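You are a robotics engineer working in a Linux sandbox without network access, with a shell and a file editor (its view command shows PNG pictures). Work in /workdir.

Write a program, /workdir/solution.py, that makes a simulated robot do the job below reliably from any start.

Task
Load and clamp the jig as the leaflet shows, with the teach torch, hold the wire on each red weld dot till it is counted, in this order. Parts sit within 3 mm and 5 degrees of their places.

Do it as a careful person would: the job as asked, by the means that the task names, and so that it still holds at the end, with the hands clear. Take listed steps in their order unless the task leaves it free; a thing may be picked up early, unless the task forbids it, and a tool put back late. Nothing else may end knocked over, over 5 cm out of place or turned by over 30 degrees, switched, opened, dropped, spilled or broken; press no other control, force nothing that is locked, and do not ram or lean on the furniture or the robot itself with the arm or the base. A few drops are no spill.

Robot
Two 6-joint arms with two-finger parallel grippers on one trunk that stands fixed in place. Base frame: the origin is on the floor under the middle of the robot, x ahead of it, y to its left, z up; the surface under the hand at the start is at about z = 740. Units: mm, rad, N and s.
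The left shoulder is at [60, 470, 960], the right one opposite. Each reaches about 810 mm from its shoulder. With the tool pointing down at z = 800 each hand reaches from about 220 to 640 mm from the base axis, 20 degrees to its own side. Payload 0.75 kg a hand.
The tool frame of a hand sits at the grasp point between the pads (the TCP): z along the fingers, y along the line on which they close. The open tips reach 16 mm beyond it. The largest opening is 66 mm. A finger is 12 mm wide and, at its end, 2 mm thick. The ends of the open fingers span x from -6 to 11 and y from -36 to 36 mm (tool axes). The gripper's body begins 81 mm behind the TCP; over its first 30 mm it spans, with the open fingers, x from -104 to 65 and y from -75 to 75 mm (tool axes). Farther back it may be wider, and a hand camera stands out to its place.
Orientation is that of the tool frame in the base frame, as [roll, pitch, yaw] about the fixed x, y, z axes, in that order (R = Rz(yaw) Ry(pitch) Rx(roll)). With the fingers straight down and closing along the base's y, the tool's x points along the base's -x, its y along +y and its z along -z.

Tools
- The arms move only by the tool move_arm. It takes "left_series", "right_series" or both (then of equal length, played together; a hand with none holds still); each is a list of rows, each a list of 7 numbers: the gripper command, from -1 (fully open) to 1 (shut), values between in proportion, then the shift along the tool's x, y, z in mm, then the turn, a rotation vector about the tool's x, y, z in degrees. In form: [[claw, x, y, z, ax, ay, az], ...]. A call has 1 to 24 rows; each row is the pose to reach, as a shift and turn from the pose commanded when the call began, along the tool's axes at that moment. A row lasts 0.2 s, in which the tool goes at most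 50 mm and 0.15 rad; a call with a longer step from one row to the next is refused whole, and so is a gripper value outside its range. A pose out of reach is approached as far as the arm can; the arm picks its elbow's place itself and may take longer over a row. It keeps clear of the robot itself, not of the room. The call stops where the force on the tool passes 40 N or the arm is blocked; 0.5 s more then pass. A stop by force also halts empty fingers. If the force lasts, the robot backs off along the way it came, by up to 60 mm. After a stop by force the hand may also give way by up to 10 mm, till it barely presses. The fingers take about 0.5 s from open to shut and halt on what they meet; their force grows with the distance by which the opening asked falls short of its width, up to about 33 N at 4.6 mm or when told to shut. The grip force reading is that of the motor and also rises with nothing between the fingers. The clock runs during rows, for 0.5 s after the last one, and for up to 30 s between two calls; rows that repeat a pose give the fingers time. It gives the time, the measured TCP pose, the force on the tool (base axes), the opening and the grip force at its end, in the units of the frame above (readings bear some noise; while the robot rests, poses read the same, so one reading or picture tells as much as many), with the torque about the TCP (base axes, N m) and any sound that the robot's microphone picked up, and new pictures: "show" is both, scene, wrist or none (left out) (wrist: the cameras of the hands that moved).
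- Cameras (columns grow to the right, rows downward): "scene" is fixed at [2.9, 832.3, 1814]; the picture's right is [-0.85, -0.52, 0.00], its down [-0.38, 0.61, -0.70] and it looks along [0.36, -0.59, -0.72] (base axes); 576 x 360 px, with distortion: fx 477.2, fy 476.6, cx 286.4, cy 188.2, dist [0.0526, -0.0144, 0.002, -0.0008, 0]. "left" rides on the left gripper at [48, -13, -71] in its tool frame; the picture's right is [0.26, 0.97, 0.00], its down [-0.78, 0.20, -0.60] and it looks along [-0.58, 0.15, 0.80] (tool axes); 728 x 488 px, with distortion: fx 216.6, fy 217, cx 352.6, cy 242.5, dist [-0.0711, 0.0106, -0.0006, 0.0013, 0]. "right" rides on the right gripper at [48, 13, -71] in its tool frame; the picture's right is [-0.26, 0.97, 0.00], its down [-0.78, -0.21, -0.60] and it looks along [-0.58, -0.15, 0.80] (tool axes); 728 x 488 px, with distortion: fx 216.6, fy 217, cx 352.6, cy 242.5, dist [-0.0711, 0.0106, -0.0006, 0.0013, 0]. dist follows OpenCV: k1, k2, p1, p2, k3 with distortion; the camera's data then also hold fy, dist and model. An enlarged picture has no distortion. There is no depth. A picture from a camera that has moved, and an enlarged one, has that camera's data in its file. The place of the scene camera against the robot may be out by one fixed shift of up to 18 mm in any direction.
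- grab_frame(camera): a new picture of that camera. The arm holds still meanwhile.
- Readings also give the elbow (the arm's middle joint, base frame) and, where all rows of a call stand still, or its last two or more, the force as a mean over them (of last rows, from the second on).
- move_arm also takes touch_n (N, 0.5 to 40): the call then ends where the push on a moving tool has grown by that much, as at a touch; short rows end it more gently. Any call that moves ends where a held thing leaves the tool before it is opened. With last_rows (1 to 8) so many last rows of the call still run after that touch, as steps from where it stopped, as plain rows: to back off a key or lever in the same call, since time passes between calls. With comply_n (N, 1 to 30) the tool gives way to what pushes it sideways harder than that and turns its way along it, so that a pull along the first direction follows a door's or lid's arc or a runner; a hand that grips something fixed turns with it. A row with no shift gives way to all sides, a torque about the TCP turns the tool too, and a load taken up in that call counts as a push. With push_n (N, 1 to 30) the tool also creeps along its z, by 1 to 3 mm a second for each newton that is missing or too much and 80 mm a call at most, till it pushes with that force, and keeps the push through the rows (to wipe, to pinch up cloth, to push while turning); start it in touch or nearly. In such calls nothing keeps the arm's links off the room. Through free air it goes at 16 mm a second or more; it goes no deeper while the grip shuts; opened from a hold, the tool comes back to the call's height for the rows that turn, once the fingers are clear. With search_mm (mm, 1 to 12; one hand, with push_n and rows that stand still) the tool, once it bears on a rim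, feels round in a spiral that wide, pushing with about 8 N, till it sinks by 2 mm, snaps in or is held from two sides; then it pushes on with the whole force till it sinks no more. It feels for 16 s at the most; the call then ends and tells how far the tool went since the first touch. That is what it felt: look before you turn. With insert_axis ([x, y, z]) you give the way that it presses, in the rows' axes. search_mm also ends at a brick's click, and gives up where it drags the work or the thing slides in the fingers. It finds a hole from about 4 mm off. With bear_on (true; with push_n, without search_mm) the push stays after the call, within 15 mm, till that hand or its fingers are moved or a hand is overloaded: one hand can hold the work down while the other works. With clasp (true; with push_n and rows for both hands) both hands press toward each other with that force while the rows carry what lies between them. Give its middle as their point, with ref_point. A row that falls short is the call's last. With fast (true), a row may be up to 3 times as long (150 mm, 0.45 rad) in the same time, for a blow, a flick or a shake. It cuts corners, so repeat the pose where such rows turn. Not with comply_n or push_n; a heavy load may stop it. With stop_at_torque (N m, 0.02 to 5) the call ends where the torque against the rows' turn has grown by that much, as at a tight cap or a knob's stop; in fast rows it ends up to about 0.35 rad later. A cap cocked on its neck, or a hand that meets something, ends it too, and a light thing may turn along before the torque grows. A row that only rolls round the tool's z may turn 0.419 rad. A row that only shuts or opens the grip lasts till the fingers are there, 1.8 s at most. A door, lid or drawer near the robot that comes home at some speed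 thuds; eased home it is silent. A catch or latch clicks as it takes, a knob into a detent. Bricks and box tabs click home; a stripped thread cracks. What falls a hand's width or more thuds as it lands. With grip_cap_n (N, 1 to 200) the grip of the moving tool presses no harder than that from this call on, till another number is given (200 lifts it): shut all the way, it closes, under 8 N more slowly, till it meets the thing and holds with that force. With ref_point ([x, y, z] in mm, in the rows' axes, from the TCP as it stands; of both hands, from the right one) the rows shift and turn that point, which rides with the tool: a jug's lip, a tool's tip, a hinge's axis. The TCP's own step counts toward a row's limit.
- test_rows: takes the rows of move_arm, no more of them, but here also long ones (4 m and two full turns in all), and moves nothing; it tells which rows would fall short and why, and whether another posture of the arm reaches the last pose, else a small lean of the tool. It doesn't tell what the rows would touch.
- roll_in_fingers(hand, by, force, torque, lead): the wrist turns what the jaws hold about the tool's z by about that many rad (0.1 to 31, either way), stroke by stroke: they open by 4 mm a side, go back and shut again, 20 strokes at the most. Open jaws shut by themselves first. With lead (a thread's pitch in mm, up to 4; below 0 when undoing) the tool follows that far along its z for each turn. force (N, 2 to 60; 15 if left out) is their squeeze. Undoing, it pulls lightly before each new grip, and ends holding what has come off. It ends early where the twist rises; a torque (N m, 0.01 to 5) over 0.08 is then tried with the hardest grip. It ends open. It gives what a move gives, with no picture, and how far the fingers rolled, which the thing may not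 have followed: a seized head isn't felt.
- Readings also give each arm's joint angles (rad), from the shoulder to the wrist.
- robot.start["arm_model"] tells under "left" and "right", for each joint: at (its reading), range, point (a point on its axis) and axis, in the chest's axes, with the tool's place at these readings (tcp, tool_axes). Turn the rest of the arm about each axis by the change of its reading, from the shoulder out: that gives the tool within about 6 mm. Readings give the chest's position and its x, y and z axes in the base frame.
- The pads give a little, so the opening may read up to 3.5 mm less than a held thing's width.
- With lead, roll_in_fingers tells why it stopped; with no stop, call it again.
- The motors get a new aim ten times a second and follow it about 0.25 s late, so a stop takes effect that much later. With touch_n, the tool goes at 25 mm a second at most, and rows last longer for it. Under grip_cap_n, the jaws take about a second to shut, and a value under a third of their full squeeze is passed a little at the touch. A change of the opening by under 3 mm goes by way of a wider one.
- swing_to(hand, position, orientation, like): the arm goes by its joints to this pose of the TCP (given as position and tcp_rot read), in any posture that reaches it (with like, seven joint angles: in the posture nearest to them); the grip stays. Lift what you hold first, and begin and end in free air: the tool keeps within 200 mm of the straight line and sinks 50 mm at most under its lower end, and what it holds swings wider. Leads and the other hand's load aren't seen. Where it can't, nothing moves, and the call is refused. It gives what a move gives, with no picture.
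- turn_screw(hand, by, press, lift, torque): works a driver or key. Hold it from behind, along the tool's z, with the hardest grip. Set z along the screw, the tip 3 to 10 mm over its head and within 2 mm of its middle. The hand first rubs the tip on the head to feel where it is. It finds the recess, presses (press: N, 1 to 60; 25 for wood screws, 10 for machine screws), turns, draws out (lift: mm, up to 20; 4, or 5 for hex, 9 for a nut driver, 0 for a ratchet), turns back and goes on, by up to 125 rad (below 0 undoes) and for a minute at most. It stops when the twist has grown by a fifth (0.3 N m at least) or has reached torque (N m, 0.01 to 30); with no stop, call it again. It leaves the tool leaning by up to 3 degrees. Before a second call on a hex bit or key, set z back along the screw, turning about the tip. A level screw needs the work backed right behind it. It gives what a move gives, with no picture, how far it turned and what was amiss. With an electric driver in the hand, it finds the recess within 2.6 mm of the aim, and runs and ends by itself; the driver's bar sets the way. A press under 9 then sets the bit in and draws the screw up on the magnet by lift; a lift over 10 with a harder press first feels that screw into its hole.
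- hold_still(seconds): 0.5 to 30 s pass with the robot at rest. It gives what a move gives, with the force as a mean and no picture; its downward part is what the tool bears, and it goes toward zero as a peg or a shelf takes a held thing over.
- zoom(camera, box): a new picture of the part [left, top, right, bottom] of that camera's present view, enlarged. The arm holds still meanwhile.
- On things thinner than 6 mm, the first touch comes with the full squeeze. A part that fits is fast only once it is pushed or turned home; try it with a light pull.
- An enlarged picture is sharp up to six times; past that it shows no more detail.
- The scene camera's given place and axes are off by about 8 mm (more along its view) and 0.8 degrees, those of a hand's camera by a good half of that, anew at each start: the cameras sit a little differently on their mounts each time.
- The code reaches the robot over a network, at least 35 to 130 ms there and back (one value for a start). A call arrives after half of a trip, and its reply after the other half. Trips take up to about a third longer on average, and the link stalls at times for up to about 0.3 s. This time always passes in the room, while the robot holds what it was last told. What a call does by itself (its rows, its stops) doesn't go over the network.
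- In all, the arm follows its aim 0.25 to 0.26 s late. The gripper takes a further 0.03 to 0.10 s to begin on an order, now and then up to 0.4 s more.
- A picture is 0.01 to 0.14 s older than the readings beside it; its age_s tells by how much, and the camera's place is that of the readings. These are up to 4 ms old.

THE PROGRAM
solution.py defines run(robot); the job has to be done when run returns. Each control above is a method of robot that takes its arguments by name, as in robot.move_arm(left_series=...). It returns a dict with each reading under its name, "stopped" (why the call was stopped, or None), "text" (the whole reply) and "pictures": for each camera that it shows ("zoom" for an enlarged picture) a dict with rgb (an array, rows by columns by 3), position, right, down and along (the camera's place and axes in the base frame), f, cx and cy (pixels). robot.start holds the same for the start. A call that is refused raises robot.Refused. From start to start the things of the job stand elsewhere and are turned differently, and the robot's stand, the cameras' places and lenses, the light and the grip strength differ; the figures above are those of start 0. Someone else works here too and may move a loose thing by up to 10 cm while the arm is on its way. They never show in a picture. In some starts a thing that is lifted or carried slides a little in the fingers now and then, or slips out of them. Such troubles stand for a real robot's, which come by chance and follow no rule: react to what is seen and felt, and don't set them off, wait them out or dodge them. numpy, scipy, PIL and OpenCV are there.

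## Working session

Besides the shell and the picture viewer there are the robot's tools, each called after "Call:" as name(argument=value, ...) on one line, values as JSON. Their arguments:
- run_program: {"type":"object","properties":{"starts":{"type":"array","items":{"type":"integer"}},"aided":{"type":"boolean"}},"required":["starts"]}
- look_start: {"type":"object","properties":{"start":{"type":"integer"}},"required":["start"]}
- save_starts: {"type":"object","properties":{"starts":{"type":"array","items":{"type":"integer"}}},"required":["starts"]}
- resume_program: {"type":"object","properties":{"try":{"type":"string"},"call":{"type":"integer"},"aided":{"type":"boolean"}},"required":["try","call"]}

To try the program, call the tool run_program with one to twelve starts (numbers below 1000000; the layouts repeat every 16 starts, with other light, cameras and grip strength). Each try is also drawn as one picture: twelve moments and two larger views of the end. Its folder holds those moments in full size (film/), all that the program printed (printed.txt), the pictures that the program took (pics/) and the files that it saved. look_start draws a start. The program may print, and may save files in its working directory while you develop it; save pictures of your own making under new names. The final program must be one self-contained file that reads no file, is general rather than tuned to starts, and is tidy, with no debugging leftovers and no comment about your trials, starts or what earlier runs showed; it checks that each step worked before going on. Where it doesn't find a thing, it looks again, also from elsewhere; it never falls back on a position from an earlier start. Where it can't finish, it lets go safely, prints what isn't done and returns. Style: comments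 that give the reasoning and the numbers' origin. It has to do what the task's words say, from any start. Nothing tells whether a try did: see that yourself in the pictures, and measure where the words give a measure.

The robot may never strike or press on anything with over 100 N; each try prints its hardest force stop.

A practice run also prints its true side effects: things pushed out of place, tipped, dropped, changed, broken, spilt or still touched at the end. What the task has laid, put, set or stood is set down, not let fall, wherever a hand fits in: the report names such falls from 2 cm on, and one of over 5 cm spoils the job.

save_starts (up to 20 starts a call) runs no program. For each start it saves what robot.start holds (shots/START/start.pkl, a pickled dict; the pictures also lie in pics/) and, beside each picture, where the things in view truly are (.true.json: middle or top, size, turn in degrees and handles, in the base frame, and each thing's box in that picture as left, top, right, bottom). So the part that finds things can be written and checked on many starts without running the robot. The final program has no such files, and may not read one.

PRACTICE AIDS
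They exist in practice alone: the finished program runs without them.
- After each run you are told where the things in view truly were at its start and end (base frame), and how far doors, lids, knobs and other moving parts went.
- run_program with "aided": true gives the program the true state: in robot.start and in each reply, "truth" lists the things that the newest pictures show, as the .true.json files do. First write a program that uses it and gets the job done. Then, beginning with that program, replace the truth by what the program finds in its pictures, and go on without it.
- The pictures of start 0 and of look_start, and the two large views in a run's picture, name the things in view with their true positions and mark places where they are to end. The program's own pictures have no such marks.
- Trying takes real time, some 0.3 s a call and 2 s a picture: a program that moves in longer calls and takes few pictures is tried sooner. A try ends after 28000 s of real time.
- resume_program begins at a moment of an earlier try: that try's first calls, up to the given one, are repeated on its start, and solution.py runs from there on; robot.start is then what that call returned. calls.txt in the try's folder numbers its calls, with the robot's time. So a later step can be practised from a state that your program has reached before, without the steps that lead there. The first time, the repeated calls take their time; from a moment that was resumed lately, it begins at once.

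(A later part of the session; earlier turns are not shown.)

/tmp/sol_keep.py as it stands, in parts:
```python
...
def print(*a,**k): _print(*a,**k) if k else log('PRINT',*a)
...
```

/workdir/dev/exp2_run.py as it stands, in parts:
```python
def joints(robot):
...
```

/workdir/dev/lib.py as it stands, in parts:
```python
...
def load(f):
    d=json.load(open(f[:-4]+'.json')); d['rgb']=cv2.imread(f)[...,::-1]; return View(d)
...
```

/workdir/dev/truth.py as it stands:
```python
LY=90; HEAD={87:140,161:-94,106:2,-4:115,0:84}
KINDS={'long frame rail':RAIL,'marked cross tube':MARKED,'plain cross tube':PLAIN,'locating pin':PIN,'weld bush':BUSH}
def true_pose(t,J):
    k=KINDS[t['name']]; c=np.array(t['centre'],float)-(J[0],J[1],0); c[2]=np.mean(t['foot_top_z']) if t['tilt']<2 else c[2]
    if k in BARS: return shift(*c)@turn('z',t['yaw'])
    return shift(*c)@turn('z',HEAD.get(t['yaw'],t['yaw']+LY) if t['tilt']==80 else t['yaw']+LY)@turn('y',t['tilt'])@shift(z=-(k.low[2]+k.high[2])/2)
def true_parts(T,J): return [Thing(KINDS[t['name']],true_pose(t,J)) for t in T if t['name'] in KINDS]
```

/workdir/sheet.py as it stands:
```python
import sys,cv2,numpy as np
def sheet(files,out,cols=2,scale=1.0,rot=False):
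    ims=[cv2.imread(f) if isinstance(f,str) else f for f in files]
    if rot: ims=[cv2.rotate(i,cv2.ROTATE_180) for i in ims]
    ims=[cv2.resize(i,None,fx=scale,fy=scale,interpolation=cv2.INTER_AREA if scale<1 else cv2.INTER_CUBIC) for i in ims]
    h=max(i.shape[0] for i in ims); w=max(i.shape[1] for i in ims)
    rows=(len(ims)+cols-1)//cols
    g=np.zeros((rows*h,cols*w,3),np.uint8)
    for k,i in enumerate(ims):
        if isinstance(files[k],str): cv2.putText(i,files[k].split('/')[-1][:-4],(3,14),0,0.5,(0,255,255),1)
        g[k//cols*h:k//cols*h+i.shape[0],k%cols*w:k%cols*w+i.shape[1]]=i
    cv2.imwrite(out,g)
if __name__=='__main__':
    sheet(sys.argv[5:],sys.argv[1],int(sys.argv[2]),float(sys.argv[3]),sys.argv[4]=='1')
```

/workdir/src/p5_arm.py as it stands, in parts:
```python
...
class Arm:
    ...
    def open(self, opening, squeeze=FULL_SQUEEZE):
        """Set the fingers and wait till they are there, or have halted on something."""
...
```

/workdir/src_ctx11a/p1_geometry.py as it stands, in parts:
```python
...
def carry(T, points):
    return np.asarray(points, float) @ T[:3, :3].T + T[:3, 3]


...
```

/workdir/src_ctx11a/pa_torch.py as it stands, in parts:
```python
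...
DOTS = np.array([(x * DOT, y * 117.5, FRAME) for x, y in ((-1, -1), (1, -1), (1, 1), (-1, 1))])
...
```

Call:
run_program(starts=[130,143,147,149,151,154,160], aided=true)

```text
start 130: the program ran to its end; ended at 1251 s after 663 calls; force stops 0; side effects: none; picture: runs/023_start130/film.png
truly, at the start (base frame, mm): long frame rail middle [469.0, 173.0, 752.0], turned 3.0 degrees; long frame rail middle [475.0, 224.0, 752.0], turned -1.0 degrees; marked cross tube middle [340.0, 368.0, 752.0], turned -144.0 degrees; plain cross tube middle [568.0, 362.0, 752.0], turned -30.0 degrees; marked cross tube middle [679.0, 225.0, 752.0], turned 72.0 degrees; weld bush middle [646.0, -129.0, 758.0], turned 176.0 degrees; weld bush middle [307.0, -133.0, 758.0], turned -107.0 degrees; weld bush middle [500.0, -323.0, 749.0], turned 161.0 degrees; locating pin middle [673.0, -173.0, 769.0], turned 102.0 degrees; locating pin middle [574.0, -470.0, 769.0], turned 129.0 degrees; locating pin middle [328.0, -434.0, 769.0], turned -172.0 degrees; teach torch middle [495.0, -385.0, 816.0], turned -180.0 degrees; small weld jig middle [480.0, -40.0, 770.0], turned -90.0 degrees; first jig toggle clamp middle [358.0, 2.0, 795.0], turned to 100.0 degrees (shut 0.0, open 100.0); second jig toggle clamp middle [358.0, -82.0, 795.0], turned to 100.0 degrees (shut 0.0, open 100.0); third jig toggle clamp middle [602.0, 2.0, 795.0], turned to 100.0 degrees (shut 0.0, open 100.0)
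truly, at the end (base frame, mm): long frame rail middle [538.0, -40.0, 768.0], turned -90.0 degrees; long frame rail middle [423.0, -40.0, 768.0], turned -90.0 degrees; marked cross tube middle [480.0, -157.0, 768.0], turned 0.0 degrees; plain cross tube middle [480.0, -40.0, 768.0], turned 180.0 degrees; marked cross tube middle [480.0, 78.0, 768.0], turned -180.0 degrees; weld bush middle [537.0, -123.0, 775.0], turned 110.0 degrees; weld bush middle [538.0, 42.0, 775.0], turned -178.0 degrees; weld bush middle [422.0, 42.0, 775.0], turned -27.0 degrees; weld bush middle [423.0, -122.0, 775.0], turned -2.0 degrees; locating pin middle [480.0, 78.0, 773.0], turned 117.0 degrees; locating pin middle [480.0, -157.0, 773.0], turned -65.0 degrees; locating pin middle [480.0, -40.0, 773.0], turned 132.0 degrees; teach torch middle [496.0, -385.0, 816.0], turned -180.0 degrees; small weld jig middle [480.0, -40.0, 770.0], turned -90.0 degrees; second jig toggle clamp middle [389.0, -82.0, 815.0], turned to -0.0 degrees (shut 0.0, open 100.0); first jig toggle clamp middle [389.0, 2.0, 815.0], turned to -0.0 degrees (shut 0.0, open 100.0)
truly, parts that move: first jig toggle clamp turns from 0 (shut) to 100 (open) degrees: 100 at the start, -0 to 100 on the way, -0 at the end; second jig toggle clamp turns from 0 (shut) to 100 (open) degrees: 100 at the start, -0 to 100 on the way, -0 at the end; third jig toggle clamp turns from 0 (shut) to 100 (open) degrees: 100 at the start, -0 to 100 on the way, -0 at the end; fourth jig toggle clamp turns from 0 (shut) to 100 (open) degrees: 100 at the start, -0 to 100 on the way, -0 at the end

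start 143: the program ran to its end; ended at 1324 s after 767 calls; force stops 0; side effects: none; picture: runs/023_start143/film.png
truly, at the start (base frame, mm): long frame rail middle [409.0, 84.0, 752.0], turned 177.0 degrees; long frame rail middle [512.0, 271.0, 752.0], turned 63.0 degrees; marked cross tube middle [316.0, 152.0, 752.0], turned 4.0 degrees; plain cross tube middle [313.0, 248.0, 752.0], turned 159.0 degrees; marked cross tube middle [603.0, -21.0, 752.0], turned 119.0 degrees; weld bush middle [485.0, -609.0, 758.0], turned -146.0 degrees; weld bush middle [617.0, -353.0, 758.0], turned -24.0 degrees; weld bush middle [375.0, -176.0, 774.0], turned 25.0 degrees; locating pin middle [658.0, -318.0, 769.0], turned -14.0 degrees; locating pin middle [359.0, -491.0, 769.0], turned -95.0 degrees; locating pin middle [603.0, -267.0, 769.0], turned 127.0 degrees; teach torch middle [445.0, -535.0, 816.0], turned -180.0 degrees; small weld jig middle [430.0, -190.0, 770.0], turned -90.0 degrees; first jig toggle clamp middle [308.0, -148.0, 795.0], turned to 100.0 degrees (shut 0.0, open 100.0); second jig toggle clamp middle [308.0, -232.0, 795.0], turned to 100.0 degrees (shut 0.0, open 100.0); third jig toggle clamp middle [552.0, -148.0, 795.0], turned to 100.0 degrees (shut 0.0, open 100.0)
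truly, at the end (base frame, mm): long frame rail middle [488.0, -190.0, 768.0], turned 90.0 degrees; long frame rail middle [373.0, -191.0, 768.0], turned 90.0 degrees; marked cross tube middle [430.0, -308.0, 768.0], turned 0.0 degrees; plain cross tube middle [430.0, -191.0, 768.0], turned 180.0 degrees; marked cross tube middle [430.0, -72.0, 768.0], turned 0.0 degrees; weld bush middle [373.0, -273.0, 775.0], turned -79.0 degrees; weld bush middle [488.0, -272.0, 775.0], turned 147.0 degrees; weld bush middle [373.0, -109.0, 775.0], turned -67.0 degrees; weld bush middle [487.0, -109.0, 775.0], turned -126.0 degrees; locating pin middle [430.0, -307.0, 773.0], turned -151.0 degrees; locating pin middle [430.0, -190.0, 773.0], turned -69.0 degrees; locating pin middle [430.0, -72.0, 773.0], turned 128.0 degrees; teach torch middle [447.0, -535.0, 816.0], turned -179.0 degrees; small weld jig middle [430.0, -190.0, 770.0], turned -90.0 degrees; second jig toggle clamp middle [339.0, -232.0, 815.0], turned to -0.0 degrees (shut 0.0, open 100.0); first jig toggle clamp middle [339.0, -148.0, 815.0], turned to -0.0 degrees (shut 0.0, open 100.0)
truly, parts that move: first jig toggle clamp turns from 0 (shut) to 100 (open) degrees: 100 at the start, -0 to 100 on the way, -0 at the end; second jig toggle clamp turns from 0 (shut) to 100 (open) degrees: 100 at the start, -0 to 100 on the way, -0 at the end; third jig toggle clamp turns from 0 (shut) to 100 (open) degrees: 100 at the start, -0 to 100 on the way, -0 at the end; fourth jig toggle clamp turns from 0 (shut) to 100 (open) degrees: 100 at the start, -0 to 100 on the way, -0 at the end

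start 147: the program ran to its end; ended at 1318 s after 743 calls; force stops 1, the hardest at 40 N; side effects: none; picture: runs/023_start147/film.png
truly, at the start (base frame, mm): long frame rail middle [478.0, 220.0, 752.0], turned 1.0 degrees; long frame rail middle [649.0, 78.0, 752.0], turned 85.0 degrees; marked cross tube middle [450.0, 322.0, 752.0], turned 172.0 degrees; plain cross tube middle [524.0, 406.0, 752.0], turned 10.0 degrees; marked cross tube middle [638.0, 299.0, 752.0], turned -105.0 degrees; weld bush middle [331.0, -41.0, 758.0], turned 7.0 degrees; weld bush middle [455.0, -100.0, 774.0], turned -39.0 degrees; weld bush middle [527.0, -467.0, 758.0], turned 97.0 degrees; weld bush middle [298.0, -308.0, 758.0], turned -150.0 degrees; locating pin middle [492.0, -236.0, 769.0], turned -47.0 degrees; locating pin middle [420.0, -238.0, 769.0], turned -172.0 degrees; locating pin middle [667.0, -105.0, 769.0], turned -78.0 degrees; teach torch middle [495.0, -385.0, 816.0], turned -180.0 degrees; small weld jig middle [480.0, -40.0, 770.0], turned -90.0 degrees; first jig toggle clamp middle [358.0, 2.0, 795.0], turned to 100.0 degrees (shut 0.0, open 100.0); second jig toggle clamp middle [358.0, -82.0, 795.0], turned to 100.0 degrees (shut 0.0, open 100.0)
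truly, at the end (base frame, mm): long frame rail middle [538.0, -40.0, 768.0], turned -90.0 degrees; long frame rail middle [423.0, -40.0, 768.0], turned 90.0 degrees; marked cross tube middle [480.0, 78.0, 768.0], turned 0.0 degrees; plain cross tube middle [480.0, -40.0, 768.0], turned 180.0 degrees; marked cross tube middle [481.0, -157.0, 768.0], turned 180.0 degrees; weld bush middle [538.0, 42.0, 775.0], turned -16.0 degrees; weld bush middle [423.0, 42.0, 775.0], turned -108.0 degrees; weld bush middle [423.0, -122.0, 775.0], turned -171.0 degrees; weld bush middle [538.0, -122.0, 775.0], turned 48.0 degrees; locating pin middle [480.0, -40.0, 773.0], turned 125.0 degrees; locating pin middle [480.0, -157.0, 773.0], turned 155.0 degrees; locating pin middle [480.0, 78.0, 773.0], turned -40.0 degrees; teach torch middle [496.0, -385.0, 817.0], turned 180.0 degrees; small weld jig middle [480.0, -40.0, 770.0], turned -90.0 degrees; second jig toggle clamp middle [389.0, -82.0, 815.0], turned to -0.0 degrees (shut 0.0, open 100.0); first jig toggle clamp middle [389.0, 2.0, 815.0], turned to -0.0 degrees (shut 0.0, open 100.0)
truly, parts that move: first jig toggle clamp turns from 0 (shut) to 100 (open) degrees: 100 at the start, -0 to 100 on the way, -0 at the end; second jig toggle clamp turns from 0 (shut) to 100 (open) degrees: 100 at the start, -0 to 100 on the way, -0 at the end; fourth jig toggle clamp turns from 0 (shut) to 100 (open) degrees: 100 at the start, -0 to 100 on the way, -0 at the end; third jig toggle clamp turns from 0 (shut) to 100 (open) degrees: 99.8 at the start, -0 to 100 on the way, -0 at the end

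start 149: the program ran to its end; ended at 1143 s after 657 calls; force stops 0; side effects: none; picture: runs/023_start149/film.png
truly, at the start (base frame, mm): long frame rail middle [457.0, 127.0, 752.0], turned -6.0 degrees; long frame rail middle [389.0, 187.0, 752.0], turned -1.0 degrees; marked cross tube middle [479.0, 288.0, 752.0], turned -15.0 degrees; plain cross tube middle [324.0, 325.0, 752.0], turned -16.0 degrees; marked cross tube middle [618.0, 257.0, 752.0], turned -77.0 degrees; weld bush middle [536.0, -473.0, 758.0], turned 7.0 degrees; weld bush middle [339.0, 20.0, 774.0], turned 135.0 degrees; weld bush middle [365.0, -236.0, 774.0], turned 65.0 degrees; weld bush middle [298.0, -196.0, 758.0], turned 173.0 degrees; locating pin middle [639.0, -308.0, 769.0], turned 20.0 degrees; locating pin middle [335.0, -541.0, 769.0], turned 180.0 degrees; locating pin middle [611.0, 21.0, 769.0], turned -156.0 degrees; teach torch middle [445.0, -435.0, 816.0], turned -180.0 degrees; small weld jig middle [430.0, -90.0, 770.0], turned -90.0 degrees; first jig toggle clamp middle [308.0, -48.0, 795.0], turned to 100.0 degrees (shut 0.0, open 100.0); second jig toggle clamp middle [308.0, -132.0, 795.0], turned to 100.0 degrees (shut 0.0, open 100.0)
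truly, at the end (base frame, mm): long frame rail middle [488.0, -90.0, 768.0], turned -90.0 degrees; long frame rail middle [372.0, -90.0, 768.0], turned 90.0 degrees; marked cross tube middle [430.0, 28.0, 768.0], turned -180.0 degrees; plain cross tube middle [430.0, -90.0, 768.0], turned -180.0 degrees; marked cross tube middle [430.0, -208.0, 768.0], turned -180.0 degrees; weld bush middle [373.0, -172.0, 775.0], turned 93.0 degrees; weld bush middle [488.0, -8.0, 775.0], turned -125.0 degrees; weld bush middle [488.0, -172.0, 775.0], turned 61.0 degrees; weld bush middle [372.0, -7.0, 775.0], turned -31.0 degrees; locating pin middle [430.0, -90.0, 773.0], turned 107.0 degrees; locating pin middle [430.0, -207.0, 773.0], turned -116.0 degrees; locating pin middle [430.0, 28.0, 773.0], turned 139.0 degrees; teach torch middle [446.0, -435.0, 816.0], turned -179.0 degrees; small weld jig middle [430.0, -90.0, 770.0], turned -90.0 degrees; second jig toggle clamp middle [339.0, -132.0, 815.0], turned to -0.0 degrees (shut 0.0, open 100.0); first jig toggle clamp middle [339.0, -48.0, 815.0], turned to -0.0 degrees (shut 0.0, open 100.0)
truly, parts that move: first jig toggle clamp turns from 0 (shut) to 100 (open) degrees: 100 at the start, -0 to 100 on the way, -0 at the end; second jig toggle clamp turns from 0 (shut) to 100 (open) degrees: 100 at the start, -0 to 100 on the way, -0 at the end; fourth jig toggle clamp turns from 0 (shut) to 100 (open) degrees: 100 at the start, -0 to 100 on the way, -0 at the end; third jig toggle clamp turns from 0 (shut) to 100 (open) degrees: 100 at the start, -0 to 100 on the way, -0 at the end

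start 151: the program ran to its end; ended at 1193 s after 690 calls; force stops 0; side effects: none; picture: runs/023_start151/film.png
truly, at the start (base frame, mm): long frame rail middle [523.0, 281.0, 752.0], turned -5.0 degrees; long frame rail middle [476.0, 385.0, 752.0], turned -5.0 degrees; marked cross tube middle [301.0, 87.0, 752.0], turned 87.0 degrees; plain cross tube middle [452.0, 528.0, 752.0], turned 41.0 degrees; marked cross tube middle [315.0, 483.0, 752.0], turned 60.0 degrees; weld bush middle [471.0, 24.0, 774.0], turned -49.0 degrees; weld bush middle [557.0, 23.0, 774.0], turned -48.0 degrees; weld bush middle [345.0, -67.0, 758.0], turned 138.0 degrees; weld bush middle [685.0, -157.0, 758.0], turned -85.0 degrees; locating pin middle [620.0, 67.0, 769.0], turned 155.0 degrees; locating pin middle [610.0, -235.0, 769.0], turned 28.0 degrees; locating pin middle [296.0, -104.0, 769.0], turned 81.0 degrees; teach torch middle [495.0, -285.0, 816.0], turned -180.0 degrees; small weld jig middle [480.0, 60.0, 770.0], turned -90.0 degrees; first jig toggle clamp middle [358.0, 102.0, 795.0], turned to 100.0 degrees (shut 0.0, open 100.0); second jig toggle clamp middle [358.0, 18.0, 795.0], turned to 100.0 degrees (shut 0.0, open 100.0)
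truly, at the end (base frame, mm): long frame rail middle [538.0, 59.0, 768.0], turned -90.0 degrees; long frame rail middle [423.0, 61.0, 768.0], turned 90.0 degrees; marked cross tube middle [480.0, 178.0, 768.0], turned -180.0 degrees; plain cross tube middle [480.0, 60.0, 768.0], turned 180.0 degrees; marked cross tube middle [480.0, -57.0, 768.0], turned 180.0 degrees; weld bush middle [423.0, 142.0, 775.0], turned -142.0 degrees; weld bush middle [537.0, 142.0, 775.0], turned -31.0 degrees; weld bush middle [423.0, -21.0, 775.0], turned 117.0 degrees; weld bush middle [538.0, -22.0, 775.0], turned -87.0 degrees; locating pin middle [480.0, 177.0, 773.0], turned 80.0 degrees; locating pin middle [480.0, -57.0, 773.0], turned -179.0 degrees; locating pin middle [480.0, 60.0, 773.0], turned 46.0 degrees; teach torch middle [496.0, -285.0, 816.0], turned -179.0 degrees; small weld jig middle [480.0, 60.0, 770.0], turned -90.0 degrees; first jig toggle clamp middle [389.0, 102.0, 815.0], turned to -0.0 degrees (shut 0.0, open 100.0); second jig toggle clamp middle [389.0, 18.0, 815.0], turned to -0.0 degrees (shut 0.0, open 100.0)
truly, parts that move: first jig toggle clamp turns from 0 (shut) to 100 (open) degrees: 100 at the start, -0 to 100 on the way, -0 at the end; second jig toggle clamp turns from 0 (shut) to 100 (open) degrees: 100 at the start, -0 to 100 on the way, -0 at the end; third jig toggle clamp turns from 0 (shut) to 100 (open) degrees: 100 at the start, -0 to 100 on the way, -0 at the end; fourth jig toggle clamp turns from 0 (shut) to 100 (open) degrees: 100 at the start, -0 to 100 on the way, -0 at the end

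start 154: the program ran to its end; ended at 1260 s after 688 calls; force stops 0; side effects: none; picture: runs/023_start154/film.png
truly, at the start (base frame, mm): long frame rail middle [413.0, 328.0, 752.0], turned 176.0 degrees; long frame rail middle [501.0, 419.0, 752.0], turned -7.0 degrees; marked cross tube middle [582.0, 547.0, 752.0], turned 147.0 degrees; plain cross tube middle [379.0, 536.0, 752.0], turned -8.0 degrees; marked cross tube middle [290.0, 439.0, 752.0], turned 83.0 degrees; weld bush middle [575.0, 34.0, 749.0], turned 106.0 degrees; weld bush middle [483.0, 6.0, 774.0], turned -50.0 degrees; weld bush middle [486.0, 54.0, 774.0], turned 66.0 degrees; weld bush middle [495.0, 191.0, 774.0], turned -92.0 degrees; locating pin middle [540.0, -178.0, 769.0], turned -98.0 degrees; locating pin middle [597.0, 3.0, 769.0], turned -119.0 degrees; locating pin middle [625.0, -60.0, 769.0], turned 62.0 degrees; teach torch middle [445.0, -235.0, 816.0], turned -180.0 degrees; small weld jig middle [430.0, 110.0, 770.0], turned -90.0 degrees; second jig toggle clamp middle [308.0, 68.0, 795.0], turned to 100.0 degrees (shut 0.0, open 100.0); first jig toggle clamp middle [308.0, 152.0, 795.0], turned to 100.0 degrees (shut 0.0, open 100.0)
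truly, at the end (base frame, mm): long frame rail middle [488.0, 110.0, 768.0], turned -90.0 degrees; long frame rail middle [373.0, 111.0, 768.0], turned -90.0 degrees; marked cross tube middle [430.0, -8.0, 768.0], turned 180.0 degrees; plain cross tube middle [430.0, 110.0, 768.0], turned 0.0 degrees; marked cross tube middle [430.0, 228.0, 768.0], turned 180.0 degrees; weld bush middle [372.0, 29.0, 775.0], turned -91.0 degrees; weld bush middle [488.0, 28.0, 775.0], turned -40.0 degrees; weld bush middle [488.0, 192.0, 775.0], turned -84.0 degrees; weld bush middle [373.0, 193.0, 775.0], turned -117.0 degrees; locating pin middle [430.0, -8.0, 773.0], turned 55.0 degrees; locating pin middle [430.0, 227.0, 773.0], turned -19.0 degrees; locating pin middle [430.0, 110.0, 773.0], turned 92.0 degrees; teach torch middle [445.0, -236.0, 816.0], turned -180.0 degrees; small weld jig middle [430.0, 110.0, 770.0], turned -90.0 degrees; first jig toggle clamp middle [339.0, 152.0, 815.0], turned to -0.0 degrees (shut 0.0, open 100.0); second jig toggle clamp middle [339.0, 68.0, 815.0], turned to -0.0 degrees (shut 0.0, open 100.0)
truly, parts that move: second jig toggle clamp turns from 0 (shut) to 100 (open) degrees: 100 at the start, -0 to 100 on the way, -0 at the end; first jig toggle clamp turns from 0 (shut) to 100 (open) degrees: 100 at the start, -0 to 100 on the way, -0 at the end; third jig toggle clamp turns from 0 (shut) to 100 (open) degrees: 100 at the start, -0 to 100 on the way, -0 at the end; fourth jig toggle clamp turns from 0 (shut) to 100 (open) degrees: 100 at the start, -0 to 100 on the way, -0 at the end

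start 160: the program ran to its end; ended at 1255 s after 684 calls; force stops 0; side effects: none; picture: runs/023_start160/film.png
truly, at the start (base frame, mm): long frame rail middle [646.0, 216.0, 752.0], turned -90.0 degrees; long frame rail middle [463.0, 341.0, 752.0], turned -78.0 degrees; marked cross tube middle [348.0, 248.0, 752.0], turned 48.0 degrees; plain cross tube middle [373.0, 371.0, 752.0], turned 76.0 degrees; marked cross tube middle [570.0, 405.0, 752.0], turned -43.0 degrees; weld bush middle [405.0, -86.0, 774.0], turned 90.0 degrees; weld bush middle [453.0, -456.0, 758.0], turned 53.0 degrees; weld bush middle [427.0, -127.0, 774.0], turned -12.0 degrees; weld bush middle [310.0, -319.0, 758.0], turned 92.0 degrees; locating pin middle [517.0, -456.0, 769.0], turned -117.0 degrees; locating pin middle [664.0, -200.0, 769.0], turned -30.0 degrees; locating pin middle [511.0, -237.0, 769.0], turned -41.0 degrees; teach torch middle [495.0, -385.0, 816.0], turned -180.0 degrees; small weld jig middle [480.0, -40.0, 770.0], turned -90.0 degrees; first jig toggle clamp middle [358.0, 2.0, 795.0], turned to 100.0 degrees (shut 0.0, open 100.0); second jig toggle clamp middle [358.0, -82.0, 795.0], turned to 100.0 degrees (shut 0.0, open 100.0)
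truly, at the end (base frame, mm): long frame rail middle [538.0, -40.0, 768.0], turned -90.0 degrees; long frame rail middle [423.0, -40.0, 768.0], turned -90.0 degrees; marked cross tube middle [480.0, 78.0, 768.0], turned 180.0 degrees; plain cross tube middle [480.0, -40.0, 768.0], turned 180.0 degrees; marked cross tube middle [480.0, -158.0, 768.0], turned 180.0 degrees; weld bush middle [423.0, 43.0, 775.0], turned 124.0 degrees; weld bush middle [423.0, -121.0, 775.0], turned 123.0 degrees; weld bush middle [538.0, 42.0, 775.0], turned 14.0 degrees; weld bush middle [538.0, -122.0, 775.0], turned -102.0 degrees; locating pin middle [480.0, -158.0, 773.0], turned 72.0 degrees; locating pin middle [480.0, -40.0, 773.0], turned 39.0 degrees; locating pin middle [480.0, 78.0, 773.0], turned 81.0 degrees; teach torch middle [495.0, -386.0, 816.0], turned -180.0 degrees; small weld jig middle [480.0, -40.0, 770.0], turned -90.0 degrees; second jig toggle clamp middle [389.0, -82.0, 815.0], turned to -0.0 degrees (shut 0.0, open 100.0); first jig toggle clamp middle [389.0, 2.0, 815.0], turned to -0.0 degrees (shut 0.0, open 100.0)
truly, parts that move: first jig toggle clamp turns from 0 (shut) to 100 (open) degrees: 100 at the start, -0 to 100 on the way, -0 at the end; second jig toggle clamp turns from 0 (shut) to 100 (open) degrees: 100 at the start, -0 to 100 on the way, -0 at the end; fourth jig toggle clamp turns from 0 (shut) to 100 (open) degrees: 100 at the start, -0 to 100 on the way, -0 at the end; third jig toggle clamp turns from 0 (shut) to 100 (open) degrees: 100 at the start, 0 to 100 on the way, 0 at the end
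```

```bash
cd /workdir/dev; for s in 130 143 147 149 151 154 160; do echo "== $s"; ./lg 023_start$s | grep "PRINT\|!!\|PUT FAILED\|reach \|END\|DRAG\|NONE" | cut -c1-170; ./lg 023_start$s | grep count | awk '{printf "%s%s ", $3,$4} END {print ""}'; done; cat harness.py
```

```text
== 130
523 !! heard: click {'heard': 'click'}
559 !! heard: click {'heard': 'click'}
579 !! heard: click {'heard': 'click'}
596 !! heard: click {'heard': 'click'}
663 PRINT The jig is loaded and clamped, and all four dots are counted.
663 END 1250.9 [34 17 10 3 2 0 1] 134 639 MB
s0 s1 s2 s3 s4 Thejig 
== 143
313 !! stopped in row 24 (right hand): the held thing left the tool; the commanded pose is now the measured one 
313 PRINT Trying again: the marked tube slipped out of the fingers.
392 PUT FAILED
633 !! heard: click {'heard': 'click'}
653 !! heard: click {'heard': 'click'}
673 !! heard: click {'heard': 'click'}
691 !! heard: click {'heard': 'click'}
767 PRINT The jig is loaded and clamped, and all four dots are counted.
767 END 1324.2 [40 16 14 5 3 1 0 1] 131 627 MB
s0 s1 s2 s3 s4 Thejig 
== 147
101 reach 9 [2.4 -5.2] [-23 62 54 -32 36 -79]
101 PRINT Trying again: the left hand does not get to where it is sent.
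159 !! stopped in row 3 (left hand): the force on the tool passed its limit at 40 N 
523 PUT FAILED
576 !! heard: click {'heard': 'click'}
615 !! heard: click {'heard': 'click'}
643 !! heard: click {'heard': 'click'}
664 !! heard: click {'heard': 'click'}
743 PRINT The jig is loaded and clamped, and all four dots are counted.
743 END 1317.7 [29 15 13 6 2 4 0 1 1] 115 659 MB
s0 s1 s2 s3 s4 Thejig 
== 149
392 PUT FAILED
431 PUT FAILED
519 !! heard: click {'heard': 'click'}
550 !! heard: click {'heard': 'click'}
570 !! heard: click {'heard': 'click'}
587 !! heard: click {'heard': 'click'}
657 PRINT The jig is loaded and clamped, and all four dots are counted.
657 END 1143.0 [44 10 6 5 3 0 1] 95 514 MB
s0 s1 s2 s3 s4 Thejig 
== 151
415 PRINT Trying again: the bush is not where it was.
475 !! heard: click {'heard': 'click'}
509 !! heard: click {'heard': 'click'}
528 !! heard: click {'heard': 'click'}
545 !! heard: click {'heard': 'click'}
632 reach 9 [1.2 -1.7] [30 30 77 7 71 102]
690 PRINT The jig is loaded and clamped, and all four dots are counted.
690 END 1192.6 [34 16 7 6 2 0 0 1 1] 89 782 MB
s0 s0 s0 s0 s0 s0 s0 s0 s0 s0 s0 s0 s0 s0 s0 s0 s0 s1 s2 s2 s2 s2 s3 s4 Thejig 
== 154
167 !! stopped in row 7 (left hand): the held thing left the tool; the commanded pose is now the measured one 
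167 PRINT Trying again: the marked tube slipped out of the fingers.
412 MOVE bush [151 -79 750] tilt 80 NONE
441 MOVE bush [151 -79 750] tilt 80 NONE
441 DRAG right [152.6 -75.3 759.4] [151.5 -109.3 759.4]
533 !! heard: click {'heard': 'click'}
566 !! heard: click {'heard': 'click'}
585 !! heard: click {'heard': 'click'}
602 !! heard: click {'heard': 'click'}
688 PRINT The jig is loaded and clamped, and all four dots are counted.
688 END 1259.5 [28 22 10 3 3 2 1 1] 193 693 MB
s0 s1 s2 s3 s4 Thejig 
== 160
521 !! heard: click {'heard': 'click'}
563 !! heard: click {'heard': 'click'}
585 !! heard: click {'heard': 'click'}
606 !! heard: click {'heard': 'click'}
649 reach 9 [.7 2.5] [17 37 63 6 78 92]
684 PRINT The jig is loaded and clamped, and all four dots are counted.
684 END 1254.5 [32 17 9 7 0 1 0 0 1] 93 556 MB
s0 s1 s2 s3 s4 Thejig 

# ---- development harness
import pickle, time, traceback
np.set_printoptions(suppress=True,linewidth=220,precision=2)
_LOG=open('log.txt','w'); _T0=time.time(); DUMP=[]; STATE={'truth':[], 'n':0}
def log(*a): print('[%d %d]'%(STATE['n'],time.time()-_T0),*a,file=_LOG,flush=True)
class Spy:
    def __init__(s,r):
        s._r=r; s.start=r.start; s.Refused=r.Refused; STATE['truth']=r.start.get('truth',[])
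    def __getattr__(s,n):
        f=getattr(s._r,n)
        def call(**kw):
            if time.time()-_T0>STATE.get('limit',4500): raise KeyboardInterrupt('TIME')
            rep=f(**kw); STATE['n']+=1; STATE['t']=rep.get('time',STATE.get('t'))
            if rep.get('heard'): STATE['heard']=rep['heard']
            if rep.get('truth'): STATE['truth']=rep['truth']
            extra=[l for l in rep['text'].split('\n') if l and not l.startswith(('left_','right_','chest','time','truth'))] if n not in('zoom','grab_frame') else []
            extra=[l.split(' (the readings')[0] for l in extra if 'pics/' not in l and 'joints allow' not in l and not l.startswith('stops so far')]
            if rep['stopped'] or extra: log('  !!',*dict.fromkeys([(rep['stopped'] or '').split(' (the readings')[0][:200]]+[l[:200] for l in extra]),{k:x for k,x in rep.items() if not k.startswith(('left','right','chest','text','truth','pict','time','stop'))} or '')
            return rep
        return call
def dump(tag,view=None,**kw):
    if view is not None: view=copy.copy(view); view.rgb=view.rgb.astype(np.uint8); view={k:v for k,v in view.__dict__.items() if k not in('hand','fit','gradients')}
    with open('dump.pkl','ab') as f: pickle.dump(dict(tag=tag,view=view,n=STATE['n'],truth=STATE['truth'],J=STATE.get('J'),**kw),f)
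```

```bash
cd /workdir/dev; ./lg 023_start151 | sed -n '/^5[4-9][0-9] TORCH/,$p' | cut -c1-200; cat ../src/pa_torch.py
```

```text
550 TORCH [7.3 0 10.7 0 -166 0] [(-74.0, 24.0), (-86.0, 24.0), (-110.0, 39.0), (-98.0, 33.0)]
551 count s 0
554 TORCH seen c(0.89 0.5) 0.80 [-.2 .8 -.3 .2 .2 0] [(array([ 15., -345., 816.]), -180.0, 0)]
568 grip c(0.91 0.4) 0.76/2 mv 1.1 [40.6 -343.8 893] 
571 grip c(0.92 0.5) 0.81/2 mv 0.6 [-1.9 -256.4 910.8] 
572 wire [129.2 -.9 145] [128.7 -.9 144.3] 0.56/55
576 count s 0 [-3.4 -.8 -2.2]
578 count s 0 [-3.4 -.9 -2.4]
580 count s 0 [-3.3 -.9 -2.3]
582 count s 0 [-3.1 -1.1 -2.8]
584 count s 0 [-2.2 -1.8 -4.6]
586 count s 0 [-2.5 -2.3 15.7]
589 grip c(0.90 0.2) 0.83/2 mv 1.6 [-1.6 -257.1 913.7] 
590 wire [130.8 -.7 143.9] [131.4 -.2 142.8] 0.53/58
593 count s 0 [-1.5 -4.8 -4.1]
595 count s 0 [-1.5 -4.8 -4.2]
597 count s 0 [-1.2 -4.6 -4.8]
599 count s 0 [-1.1 -4.7 -5.3]
601 count s 0 [.2 -4.1 14.9]
604 grip c(0.91 0.1) 0.81/2 mv 1.7 [3 -256.1 915.6] 
605 wire [132.1 -.4 142.7] [132.1 .4 142.2] 0.52/56
611 count s 0 [3.4 -.2 -1]
613 count s 0 [3.1 -.6 -2.4]
615 count s 0 [3.5 -.8 -3.3]
617 count s 0 [3.8 -.6 -4.7]
619 count s 0 [4.6 -.7 15.7]
622 grip c(0.93 0.1) 0.81/2 mv 0.9 [-4.4 -257.8 913.1] 
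623 wire [132.8 -.2 141.9] [133.3 .2 140.7] 0.52/56
632 reach 9 [1.2 -1.7] [30 30 77 7 71 102]
634 count s 1 [-.8 -.1 -1.2]
638 grip c(0.87 0.3) 0.77/2 mv 0.9 [50.6 -260.3 914.6] 
639 wire [132.9 -.3 141.7] [133.4 .1 140.6] 0.73/58
649 count s 2 [-1.1 -.6 -3]
653 grip c(0.82 0.1) 0.70/2 mv 0.5 [-15.6 -42 871.5] 
654 wire [132.7 -.3 141.8] [132.7 0 141.8] 0.82/22
659 count s 2 [.4 -2.2 -.7]
661 count s 2 [.6 -2.3 -1.2]
663 count s 2 [1.8 -2.1 -1.1]
665 count s 3 [1.4 -2.3 -2.9]
670 grip c(0.81 0.3) 0.77/2 mv 0.6 [-61.6 -40.9 889.6] 
671 wire [132.9 -.3 141.7] [132.9 0 141.7] 0.00/0
678 count s 4 [-.2 -.3 -2.7]
684 grip c(0.89 0.5) 0.77/2 mv 4.3 [40.3 -344.3 892.3] 
689 TORCH seen c(0.90 0.4) 0.80 [.5 1.5 .2 -.3 -.3 .6] [(array([ 16., -345., 816.]), -179.0, 0)]
690 PRINT The jig is loaded and clamped, and all four dots are counted.
690 END 1192.6 [34 16 7 6 2 0 0 1 1] 89 782 MB



# ------------------------------------------------------------------ teaching the dots

DOTS = np.array([(x * DOT, y * 117.5, FRAME) for x, y in ((-1, -1), (1, -1), (1, 1), (-1, 1))])
# The wire slides ahead by a millimetre or two as the handle gives way, so it is first aimed short of
# a dot. Where that does not count, the aim goes round the dot. In mm toward the handle, and aside.
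AIMS = [(1, 0), (3, 0), (2, 3), (2, -3), (5, 0), (-1, 2), (-1, -2)]
# Once the jig is shut, the teach unit shows 'POINTS n/4'. These are the points of its display about
# the 'n/4', 1 mm apart, and the strokes of its digits, in mm to the right and down.
DISPLAY = combinations([365], range(-220, -290, -1), range(855, 805, -1)).T
DIGITS = [[(6, 1), (3, 3), (2, 10), (3, 17), (6, 18), (10, 17), (11, 10), (10, 3), (6, 1)],
          [(2, 5), (7, 1), (7, 18), (2, 18), (12, 18)],
          [(2, 5), (4, 1), (9, 1), (11, 6), (2, 16), (2, 18), (12, 18)],
          [(2, 4), (4, 1), (9, 1), (11, 6), (6, 9), (11, 12), (10, 18), (4, 18), (1, 15)],
          [(10, 18), (10, 1), (8, 1), (1, 14), (13, 14)]]


def seen_count(cell, camera, view):
    """The count that a camera now sees on the teach unit, or -1 if it sees none."""
    view = cell.enlarge(camera, view, DISPLAY)
    face, scores = sample(view.rgb, view.project(DISPLAY))[:, 1].reshape(70, 50).T, []
    for digit in DIGITS:
        strokes = [np.add(digit, 3), np.array([(19, 22), (23, 3)]), np.add(DIGITS[4], (25, 3))]
        text = cv2.GaussianBlur(cv2.polylines(np.zeros((26, 43), np.float32), strokes, False, 1, 2), (0, 0), 1)
        whole, first = (cv2.matchTemplate(face[:, :end], text[:, :end], cv2.TM_CCOEFF_NORMED) for end in (None, -25))
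        scores.append(np.minimum(whole, first).max())
    return np.argmax(scores) if max(scores) > 0.8 else -1  # the right digit scores 0.9, others 0.75 at most


def read_count(cell, arm):
    """How many dots the teach unit has counted. The arm or the leaflet may hide it from the scene camera."""
    count = seen_count(cell, 'scene', cell.scene)
    for y, yaw in ((-200, -78), (-280, -68)):  # from here the hand's camera sees it beside the fingers
        if count < 0:
            cell.travel(arm, arm.joints_for(shift(-30, y, 1000) @ turn('z', yaw) @ hold(0, 0, 0)))
            count = max(seen_count(cell, 'scene', cell.scene), seen_count(cell, arm.name, cell.look(arm)))
    if count < 0:
        raise Trouble('the teach unit shows no count')
    return count


def plan_torch(arm, obstacles):
    """The grip on the torch, and its pose at each dot.

    The nozzle points down but some 25 degrees off plumb, as it does from a level handle: the arm
    then reaches farther, and the wire slides less when the handle gives way between the pads.
    """
    along, lean = combinations((-10, 0, 10), range(-14, 29, 7))
    grips, body = hold(along, -4, lean), TORCH.solids + moved(finger_pair(FINGER, 28), hold(0, -4, 0))
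    yaw, slant = combinations(range(-170, 11, 6), range(18, 43, 3))
    poses = shift(*DOTS.T)[:, None] @ turn('z', yaw) @ turn('y', slant) @ inverse(WIRE)
    tall = [solid for solid in obstacles if solid.high[2] > FRAME + 5]
    gaps = np.array([[clearance(moved(body, pose), tall) for pose in row] for row in poses])
    awkward = np.where(gaps > 6, 3 - gaps / 7, np.inf) + (yaw / 120) ** 2 + ((slant - 25) / 10) ** 2
    plans = []
    for grip, offset in zip(grips, along):
        tool = TORCH_AT_REST @ grip
        # The wrist must not take the long way round, which would wind the cable about the hand.
        rolls = (arm.joints_for(poses @ grip) - arm.joints_for(tool))[..., [3, 5]].sum(-1)
        costs = reach_cost(arm, poses @ grip, 25) + awkward + np.where(abs(rolls + yaw) < 120, 0, np.inf)
        cost = reach_cost(arm, tool[None])[0] + crowding(tool, 38, obstacles) + (offset / 10) ** 2
        plans.append((cost + costs.min(1).sum() / 2, grip, poses[range(len(DOTS)), costs.argmin(1)]))
    cost, grip, poses = min(plans, key=lambda plan: plan[0])
    if np.isinf(cost):
        raise Trouble('the torch cannot be brought to all dots')
    return grip, poses


def see_torch_at_rest(cell, arm):
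    fit = measure(cell.look(arm), TORCH, TORCH_AT_REST, cell.obstacles(cell.torch), TORCH_AT_REST,
                  sigmas(4, 3, 3, 3, 2, 1))
    if fit.share < SURE or length(fit.step[1:3]) > 8 or length(fit.step[3:]) > 15:
        raise Trouble('the torch is not seen in its rest')
    cell.torch.put(fit.pose)


def take_torch(cell, arm, grip):
    torch = cell.torch
    hover(cell, arm, TORCH_AT_REST @ grip)
    see_torch_at_rest(cell, arm)
    grasp(arm, torch.pose @ grip, 28, cell.obstacles(torch))
    arm.take(torch, torch.pose)
    rise(arm, 35)
    check_grip(cell, arm)


def grip_at_wire(cell, arm):
    """The grip, put right at the wire, which is out of the hand camera's view.

    The flat pads keep the wire about midway between them, and the scene camera mostly sees the nozzle.
    """
    wire = inverse(arm.grip) @ WIRE
    wire = arm.pose @ shift(y=-wire[1, 3]) @ wire
    close = cell.enlarge('scene', cell.scene, carry(wire, NOZZLE.corners))
    fit = measure(close, NOZZLE, wire, cell.obstacles() + moved(hand_solids(arm.gap), arm.pose), wire,
                  sigmas(2.5, 2.5, 2.5, 0.5, 0.5, 0.1))
    return WIRE @ inverse(fit.pose if fit.share > 0.5 and len(fit.contour) > 35 else wire) @ arm.pose


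def touch_dot(cell, arm, pose, count):
    """Hold the wire on a dot, pressing a little more each time, and tell whether the count has risen."""
    cell.travel(arm, arm.joints_for(shift(z=20) @ pose @ arm.grip))
    check_grip(cell, arm)
    grip = grip_at_wire(cell, arm)
    tool, wire = pose @ grip, [carry(inverse(grip), WIRE[:3, 3])]
    # The shoulder alone brings it down, 1 mm for this turn; friction keeps the other joints as aimed.
    down, counted = np.array([0, 0.1, 0, 0, 0, 0]), False
    arm.reach(arm.pose_at(arm.joints_for(tool) - 4 * down), (0.8, 1.8), wire)
    for _ in range(7):
        arm.goal = arm.q
        path = subdivide([arm.q, arm.q + (1.5 + max(arm.miss(tool, wire)[1], 0)) * down], 0.06)
        arm.follow(path + path[-1:] * 6)  # with the call's end, 1.5 s at rest; the unit asks for 1 s
        depth = -arm.miss(tool, wire)[1]
        counted = depth > 0 and seen_count(cell, 'scene', cell.scene) > count
        if counted or depth > 4:
            break
    rise(arm, 20)
    return counted or read_count(cell, arm) > count


def return_torch(cell, arm):
    # The cable has been dragged across the rest. A bow round its outer side, 15 cm wide and 26 cm
    # high, lifts it out of the forks. It is given by the joints, which keeps the elbow well bent.
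    for bow in ((-15, -10, -15), (-7, 0, -15), (0, 0, 0)):
        cell.travel(arm, arm.joints_for(shift(z=35) @ TORCH_AT_REST @ arm.grip) + (*bow, 0, 0, 0))
    check_grip(cell, arm)
    arm.reach(shift(z=22) @ TORCH_AT_REST @ arm.grip, (1.5, 4))
    arm.slide(shift(z=-3) @ TORCH_AT_REST @ arm.grip, 4, free=False)
    arm.let_go()
    arm.open(46)
    rise(arm, 45)
    see_torch_at_rest(cell, arm)


def teach_dots(cell):
    arm = cell.nearest_arm(cell.torch.place)
    grip, poses = plan_torch(arm, cell.obstacles(cell.torch))
    for count in range(read_count(cell, arm), len(DOTS)):
        for aim in 2 * AIMS:
            try:
                if not arm.held:
                    take_torch(cell, arm, grip)
                if touch_dot(cell, arm, poses[count] @ shift(*aim), count):
                    break
            except Trouble as error:
                print('Trying again: %s.' % error)
                if not arm.held:
                    recover(cell)
        else:
            raise Trouble('only %d dots are counted' % count)


# ------------------------------------------------------------------ the job

def tidy_up(cell):
    for arm in cell.arms:
        for tries in range(3 if arm.held is cell.torch else 0):
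            try:
                return return_torch(cell, arm)
            except Trouble as error:
                if tries == 2 or not arm.held:
                    raise
                print('Trying again: %s.' % error)


def clear_hands(cell):
    recover(cell)
    cell.park(*cell.arms)


def succeeds(step, cell):
    try:
        step(cell)
        return True
    except (Trouble, cell.robot.Refused) as error:
        print('Stopped: %s.' % error)
        return False


def run(robot):
    cell = Cell(robot)
    steps = [(Cell.find_jig, 'finding the jig'), (load_jig, 'loading the jig'),
             (shut_clamps, 'shutting the clamps'), (teach_dots, 'teaching the weld dots')]
    while steps and succeeds(steps[0][0], cell):
        steps.pop(0)
    # These are done however far the job has got.
    steps += [step for step in ((tidy_up, 'putting the torch back'), (clear_hands, 'taking the hands clear'))
              if not succeeds(step[0], cell)]
    print('Not done: %s.' % ', '.join(name for _, name in steps) if steps
          else 'The jig is loaded and clamped, and all four dots are counted.')
```

```bash
cd /workdir/dev; export OMP_NUM_THREADS=1 OPENBLAS_NUM_THREADS=1; cat > x.py <<'E'
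from lib import *
run='023_start151'
for nm,n,aim0,q0,aims,q,held,F,pose in pickle.load(open(f'/workdir/runs/{run}/joints.pkl','rb')):
    if 569<=n<=594 or 606<=n<=612 or 655<=n<=660: print(n,'aim',aims[-1],'q',q,'F',np.round(F),'wire',carry(pose,(128.7,-.9,144.3) if n<587 else (131.4,-.2,142.8))-DOTS[0 if n<650 else 2])
E
python x.py; for r in ../runs/019* ../runs/020* ../runs/023*; do ./lg $r/ | grep count | awk '{if(NF>4) printf "%s%s%s %s %s ", $3,$4,$5,$6,$7} END {print ""}' | cut -c1-200; done
```

```text
569 aim [ 29.2   28.61  74.82   9.27  73.94 100.18] q [29.04 29.31 75.    9.1  73.7  99.92] F [3. 1. 2.] wire [-1.28 -3.46 15.1 ]
570 aim [ 29.2   28.61  74.82   9.27  73.94 100.18] q [29.06 29.29 75.09  9.1  73.63 99.92] F [2. 1. 4.] wire [-1.48 -3.46 14.8 ]
573 aim [ 29.74  29.07  76.5    8.5   71.08 100.38] q [ 29.6   29.86  76.54   8.54  71.05 100.09] F [4. 0. 3.] wire [ 0.   -1.44  1.56]
574 aim [ 29.74  26.04  76.5    8.5   71.02 100.38] q [ 29.74  29.58  76.53   8.41  71.05 100.32] F [16. 10. -6.] wire [ 0.53 -0.56  3.91]
575 aim [ 29.74  29.38  76.5    8.5   71.02 100.38] q [ 29.7   29.95  77.06   8.7   70.81 100.12] F [-12.  -7.  -2.] wire [-3.18 -1.29 -1.61]
577 aim [ 29.74  29.48  76.5    8.5   71.02 100.38] q [29.68 29.99 77.02  8.71 70.83 99.98] F [-7. -5.  1.] wire [-3.27 -1.47 -1.8 ]
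579 aim [ 29.74  29.6   76.5    8.5   71.02 100.38] q [29.6  30.01 77.05  8.83 70.78 99.86] F [-5. -4.  2.] wire [-3.15 -1.43 -1.71]
581 aim [ 29.74  29.71  76.5    8.5   71.02 100.38] q [29.57 30.05 77.07  8.83 70.71 99.82] F [-3. -2.  3.] wire [-2.95 -1.63 -2.21]
583 aim [ 29.74  29.82  76.5    8.5   71.02 100.38] q [ 29.58  30.13  77.19   8.66  70.56 100.19] F [-8. -5. -0.] wire [-2.03 -2.28 -3.95]
585 aim [ 29.74  25.44  74.46   8.46  73.69 100.9 ] q [ 29.6   29.03  74.92   8.39  73.93 100.54] F [  0.   1. -12.] wire [-2.32 -2.82 16.29]
587 aim [28.7  28.61 74.66  9.45 73.99 99.93] q [28.85 29.02 74.9   9.29 73.93 99.96] F [3. 2. 3.] wire [ 0.25 -0.99 21.07]
588 aim [28.7  28.61 74.66  9.45 73.99 99.93] q [28.84 29.05 74.92  9.31 73.93 99.93] F [2. 2. 3.] wire [ 0.01 -1.13 20.67]
591 aim [ 29.95  29.29  75.99   7.47  71.65 101.23] q [ 29.68  29.88  76.23   7.63  71.47 100.55] F [4. 1. 3.] wire [ 1.46 -2.61  2.26]
592 aim [ 29.95  29.7   75.99   7.47  71.65 101.23] q [ 29.71  30.43  76.18   7.59  71.92 101.04] F [-15. -10.  -3.] wire [-1.15 -4.16 -2.95]
594 aim [ 29.95  29.91  75.99   7.47  71.65 101.23] q [ 29.7   30.51  76.07   7.59  71.97 100.92] F [-8. -7.  2.] wire [-1.14 -4.14 -3.04]
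606 aim [ 29.96  29.77  75.21   7.46  71.94 101.1 ] q [ 29.65  30.59  74.97   7.6   72.31 100.59] F [4. 1. 4.] wire [ 3.05 -1.87  2.23]
607 aim [ 29.96  29.77  75.21   7.46  71.86 101.1 ] q [ 29.66  30.59  75.08   7.61  72.21 100.59] F [ 2. -0.  3.] wire [ 2.85 -1.87  1.73]
608 aim [ 29.96  29.77  75.21   7.46  71.71 101.1 ] q [ 29.75  30.63  75.09   7.63  72.26 100.67] F [-1. -1.  2.] wire [ 1.89 -1.37  1.32]
609 aim [ 29.96  27.    75.21   7.39  71.57 101.1 ] q [ 29.92  30.41  75.45   7.29  71.64 100.92] F [19. 10. -6.] wire [ 3.57 -0.98  0.75]
610 aim [ 29.96  29.92  75.21   7.39  71.57 101.1 ] q [ 29.91  30.62  75.49   7.3   71.4  100.83] F [-3. -2.  1.] wire [ 3.83 -0.82 -1.24]
612 aim [ 29.96  30.05  75.21   7.39  71.57 101.1 ] q [ 29.96  30.71  75.54   7.21  71.38 100.94] F [-6. -4.  0.] wire [ 3.47 -1.21 -2.64]
655 aim [ 47.93  46.42  55.95  10.83  55.48 152.61] q [ 47.78  47.44  56.04  10.54  55.81 152.73] F [5. 4. 1.] wire [-2.64 -1.34  0.32]
656 aim [ 47.6   46.42  54.65  10.33  55.48 152.61] q [ 47.69  47.55  55.6   10.4   55.45 152.31] F [-8. -7. -3.] wire [0.7  0.68 4.09]
657 aim [ 47.6   46.42  54.65  10.33  56.15 152.99] q [ 47.7   47.54  55.62  10.33  55.6  152.56] F [-5. -3. -2.] wire [ 0.72 -0.2   3.26]
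658 aim [ 47.6   47.17  54.65  10.33  56.15 152.99] q [ 47.63  47.8   55.63  10.15  55.96 152.72] F [-7. -8.  0.] wire [ 0.23 -3.   -2.07]
660 aim [ 47.6   47.21  54.65  10.33  56.15 152.99] q [ 47.61  47.85  55.63  10.16  55.9  152.68] F [-8. -6.  1.] wire [ 0.43 -3.1  -2.57]
s1[.5 -1.1 -2.2] s2[.4 -.3 -2.9] s3[.7 -.7 -2.5] s4[-1 -.9 -2.6] Thejigis loaded and 
s1[2.8 2.3 -.7] s2[1.6 .5 -2.6] s3[0.9 -3.8 -1.7] s4[.2 .1 -2.2] Thejigis loaded and 
s1[1.2 0 -2.3] s2[2.4 .4 -3] s3[1.4 -2.3 -2.7] s4[1.1 -.5 -3.1] Thejigis loaded and 
s1[.8 .3 -2.4] s2[.4 .4 -4.6] s3[.8 -.4 -3.4] s4[1.7 -.8 -3.1] Thejigis loaded and 
s1[1.1 -1.4 -2.7] s2[.1 -.8 -4.8] s3[-.7 -.3 -7.7] s4[-2.5 .8 -6.7] Thejigis loaded and 
s1[2.5 .5 -2.6] s2[.2 -.8 -3.3] s3[2.3 1.8 -2.6] s4[.9 -.6 -5.9] Thejigis loaded and 
s1[.4 -.6 -2.9] s2[1.3 1.4 -3] s3[.2 -.4 -3.5] s4[.2 .1 -3.1] Thejigis loaded and 

s1[3.3 -.3 -1.6] s2[.7 -1 -2.4] s3[.8 -.7 -2.6] s4[-.5 -2.5 -5.3] Thejigis loaded and 
s1[1.3 1.8 .2] s2[1.7 -.1 -.3] s3[.1 -1 -.7] s4[1.1 -.3 -1.8] Thejigis loaded and 
s1[2.6 1.9 -1] s2[-.5 0 -3.4] s3[-1.3 3.1 -2.3] s4[.7 0 -2.5] Thejigis loaded and 
s1[1.4 -1 -4.2] s2[-.8 -.4 -5] s3[-.3 .1 -2.4] s4[.4 -1.2 -4] Thejigis loaded and 
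s1[3.3 -1.2 -4.7] s2[-.8 -.5 -8.2] s3[-2.2 .1 -8.4] s4[-2.2 0 -7] Thejigis loaded and 

s1[1.2 -1.5 -2.7] s2[-1 -.8 -2.9] s3[-2.2 -2 -5.7] s4[-.5 -1.4 -3.2] Thejigis loaded and 
s1[4 -.7 -2.9] s2[.5 1.9 -5] s3[.9 -.3 -3.8] s4[1.6 -.1 -3.9] Thejigis loaded and 
s1[-1.8 -1.4 -2.5] s2[-3 -.6 -2.8] s3[-5.1 1.4 -5.6] s4[-3.5 -1 -4.6] Thejigis loaded and 
s1[-.7 1.1 -.9] s2[.6 .5 -1.9] s3[0 -2 -2.2] s4[.5 -1.6 -2.4] Thejigis loaded and 
s0[-3.4 -.8 -2.2] s0[-3.4 -.9 -2.4] s0[-3.3 -.9 -2.3] s0[-3.1 -1.1 -2.8] s0[-2.2 -1.8 -4.6] s0[-2.5 -2.3 15.7] s0[-1.5 -4.8 -4.1] s0[-1.5 -4.8 -4.2] s0[-1.2 -4.6 -4.8] s0[-1.1 -4.7 -5.3] s0[.2 -4.1 14
s1[1.8 -1.6 -2.3] s2[2 -1.5 -5.3] s3[-.6 .2 -4.7] s4[3 1.7 -3.5] Thejigis loaded and 
s1[1.6 -.5 -1.4] s2[1.1 .9 -3.6] s3[3.5 -2 -2] s4[1.7 -.4 -.8] Thejigis loaded and 
```

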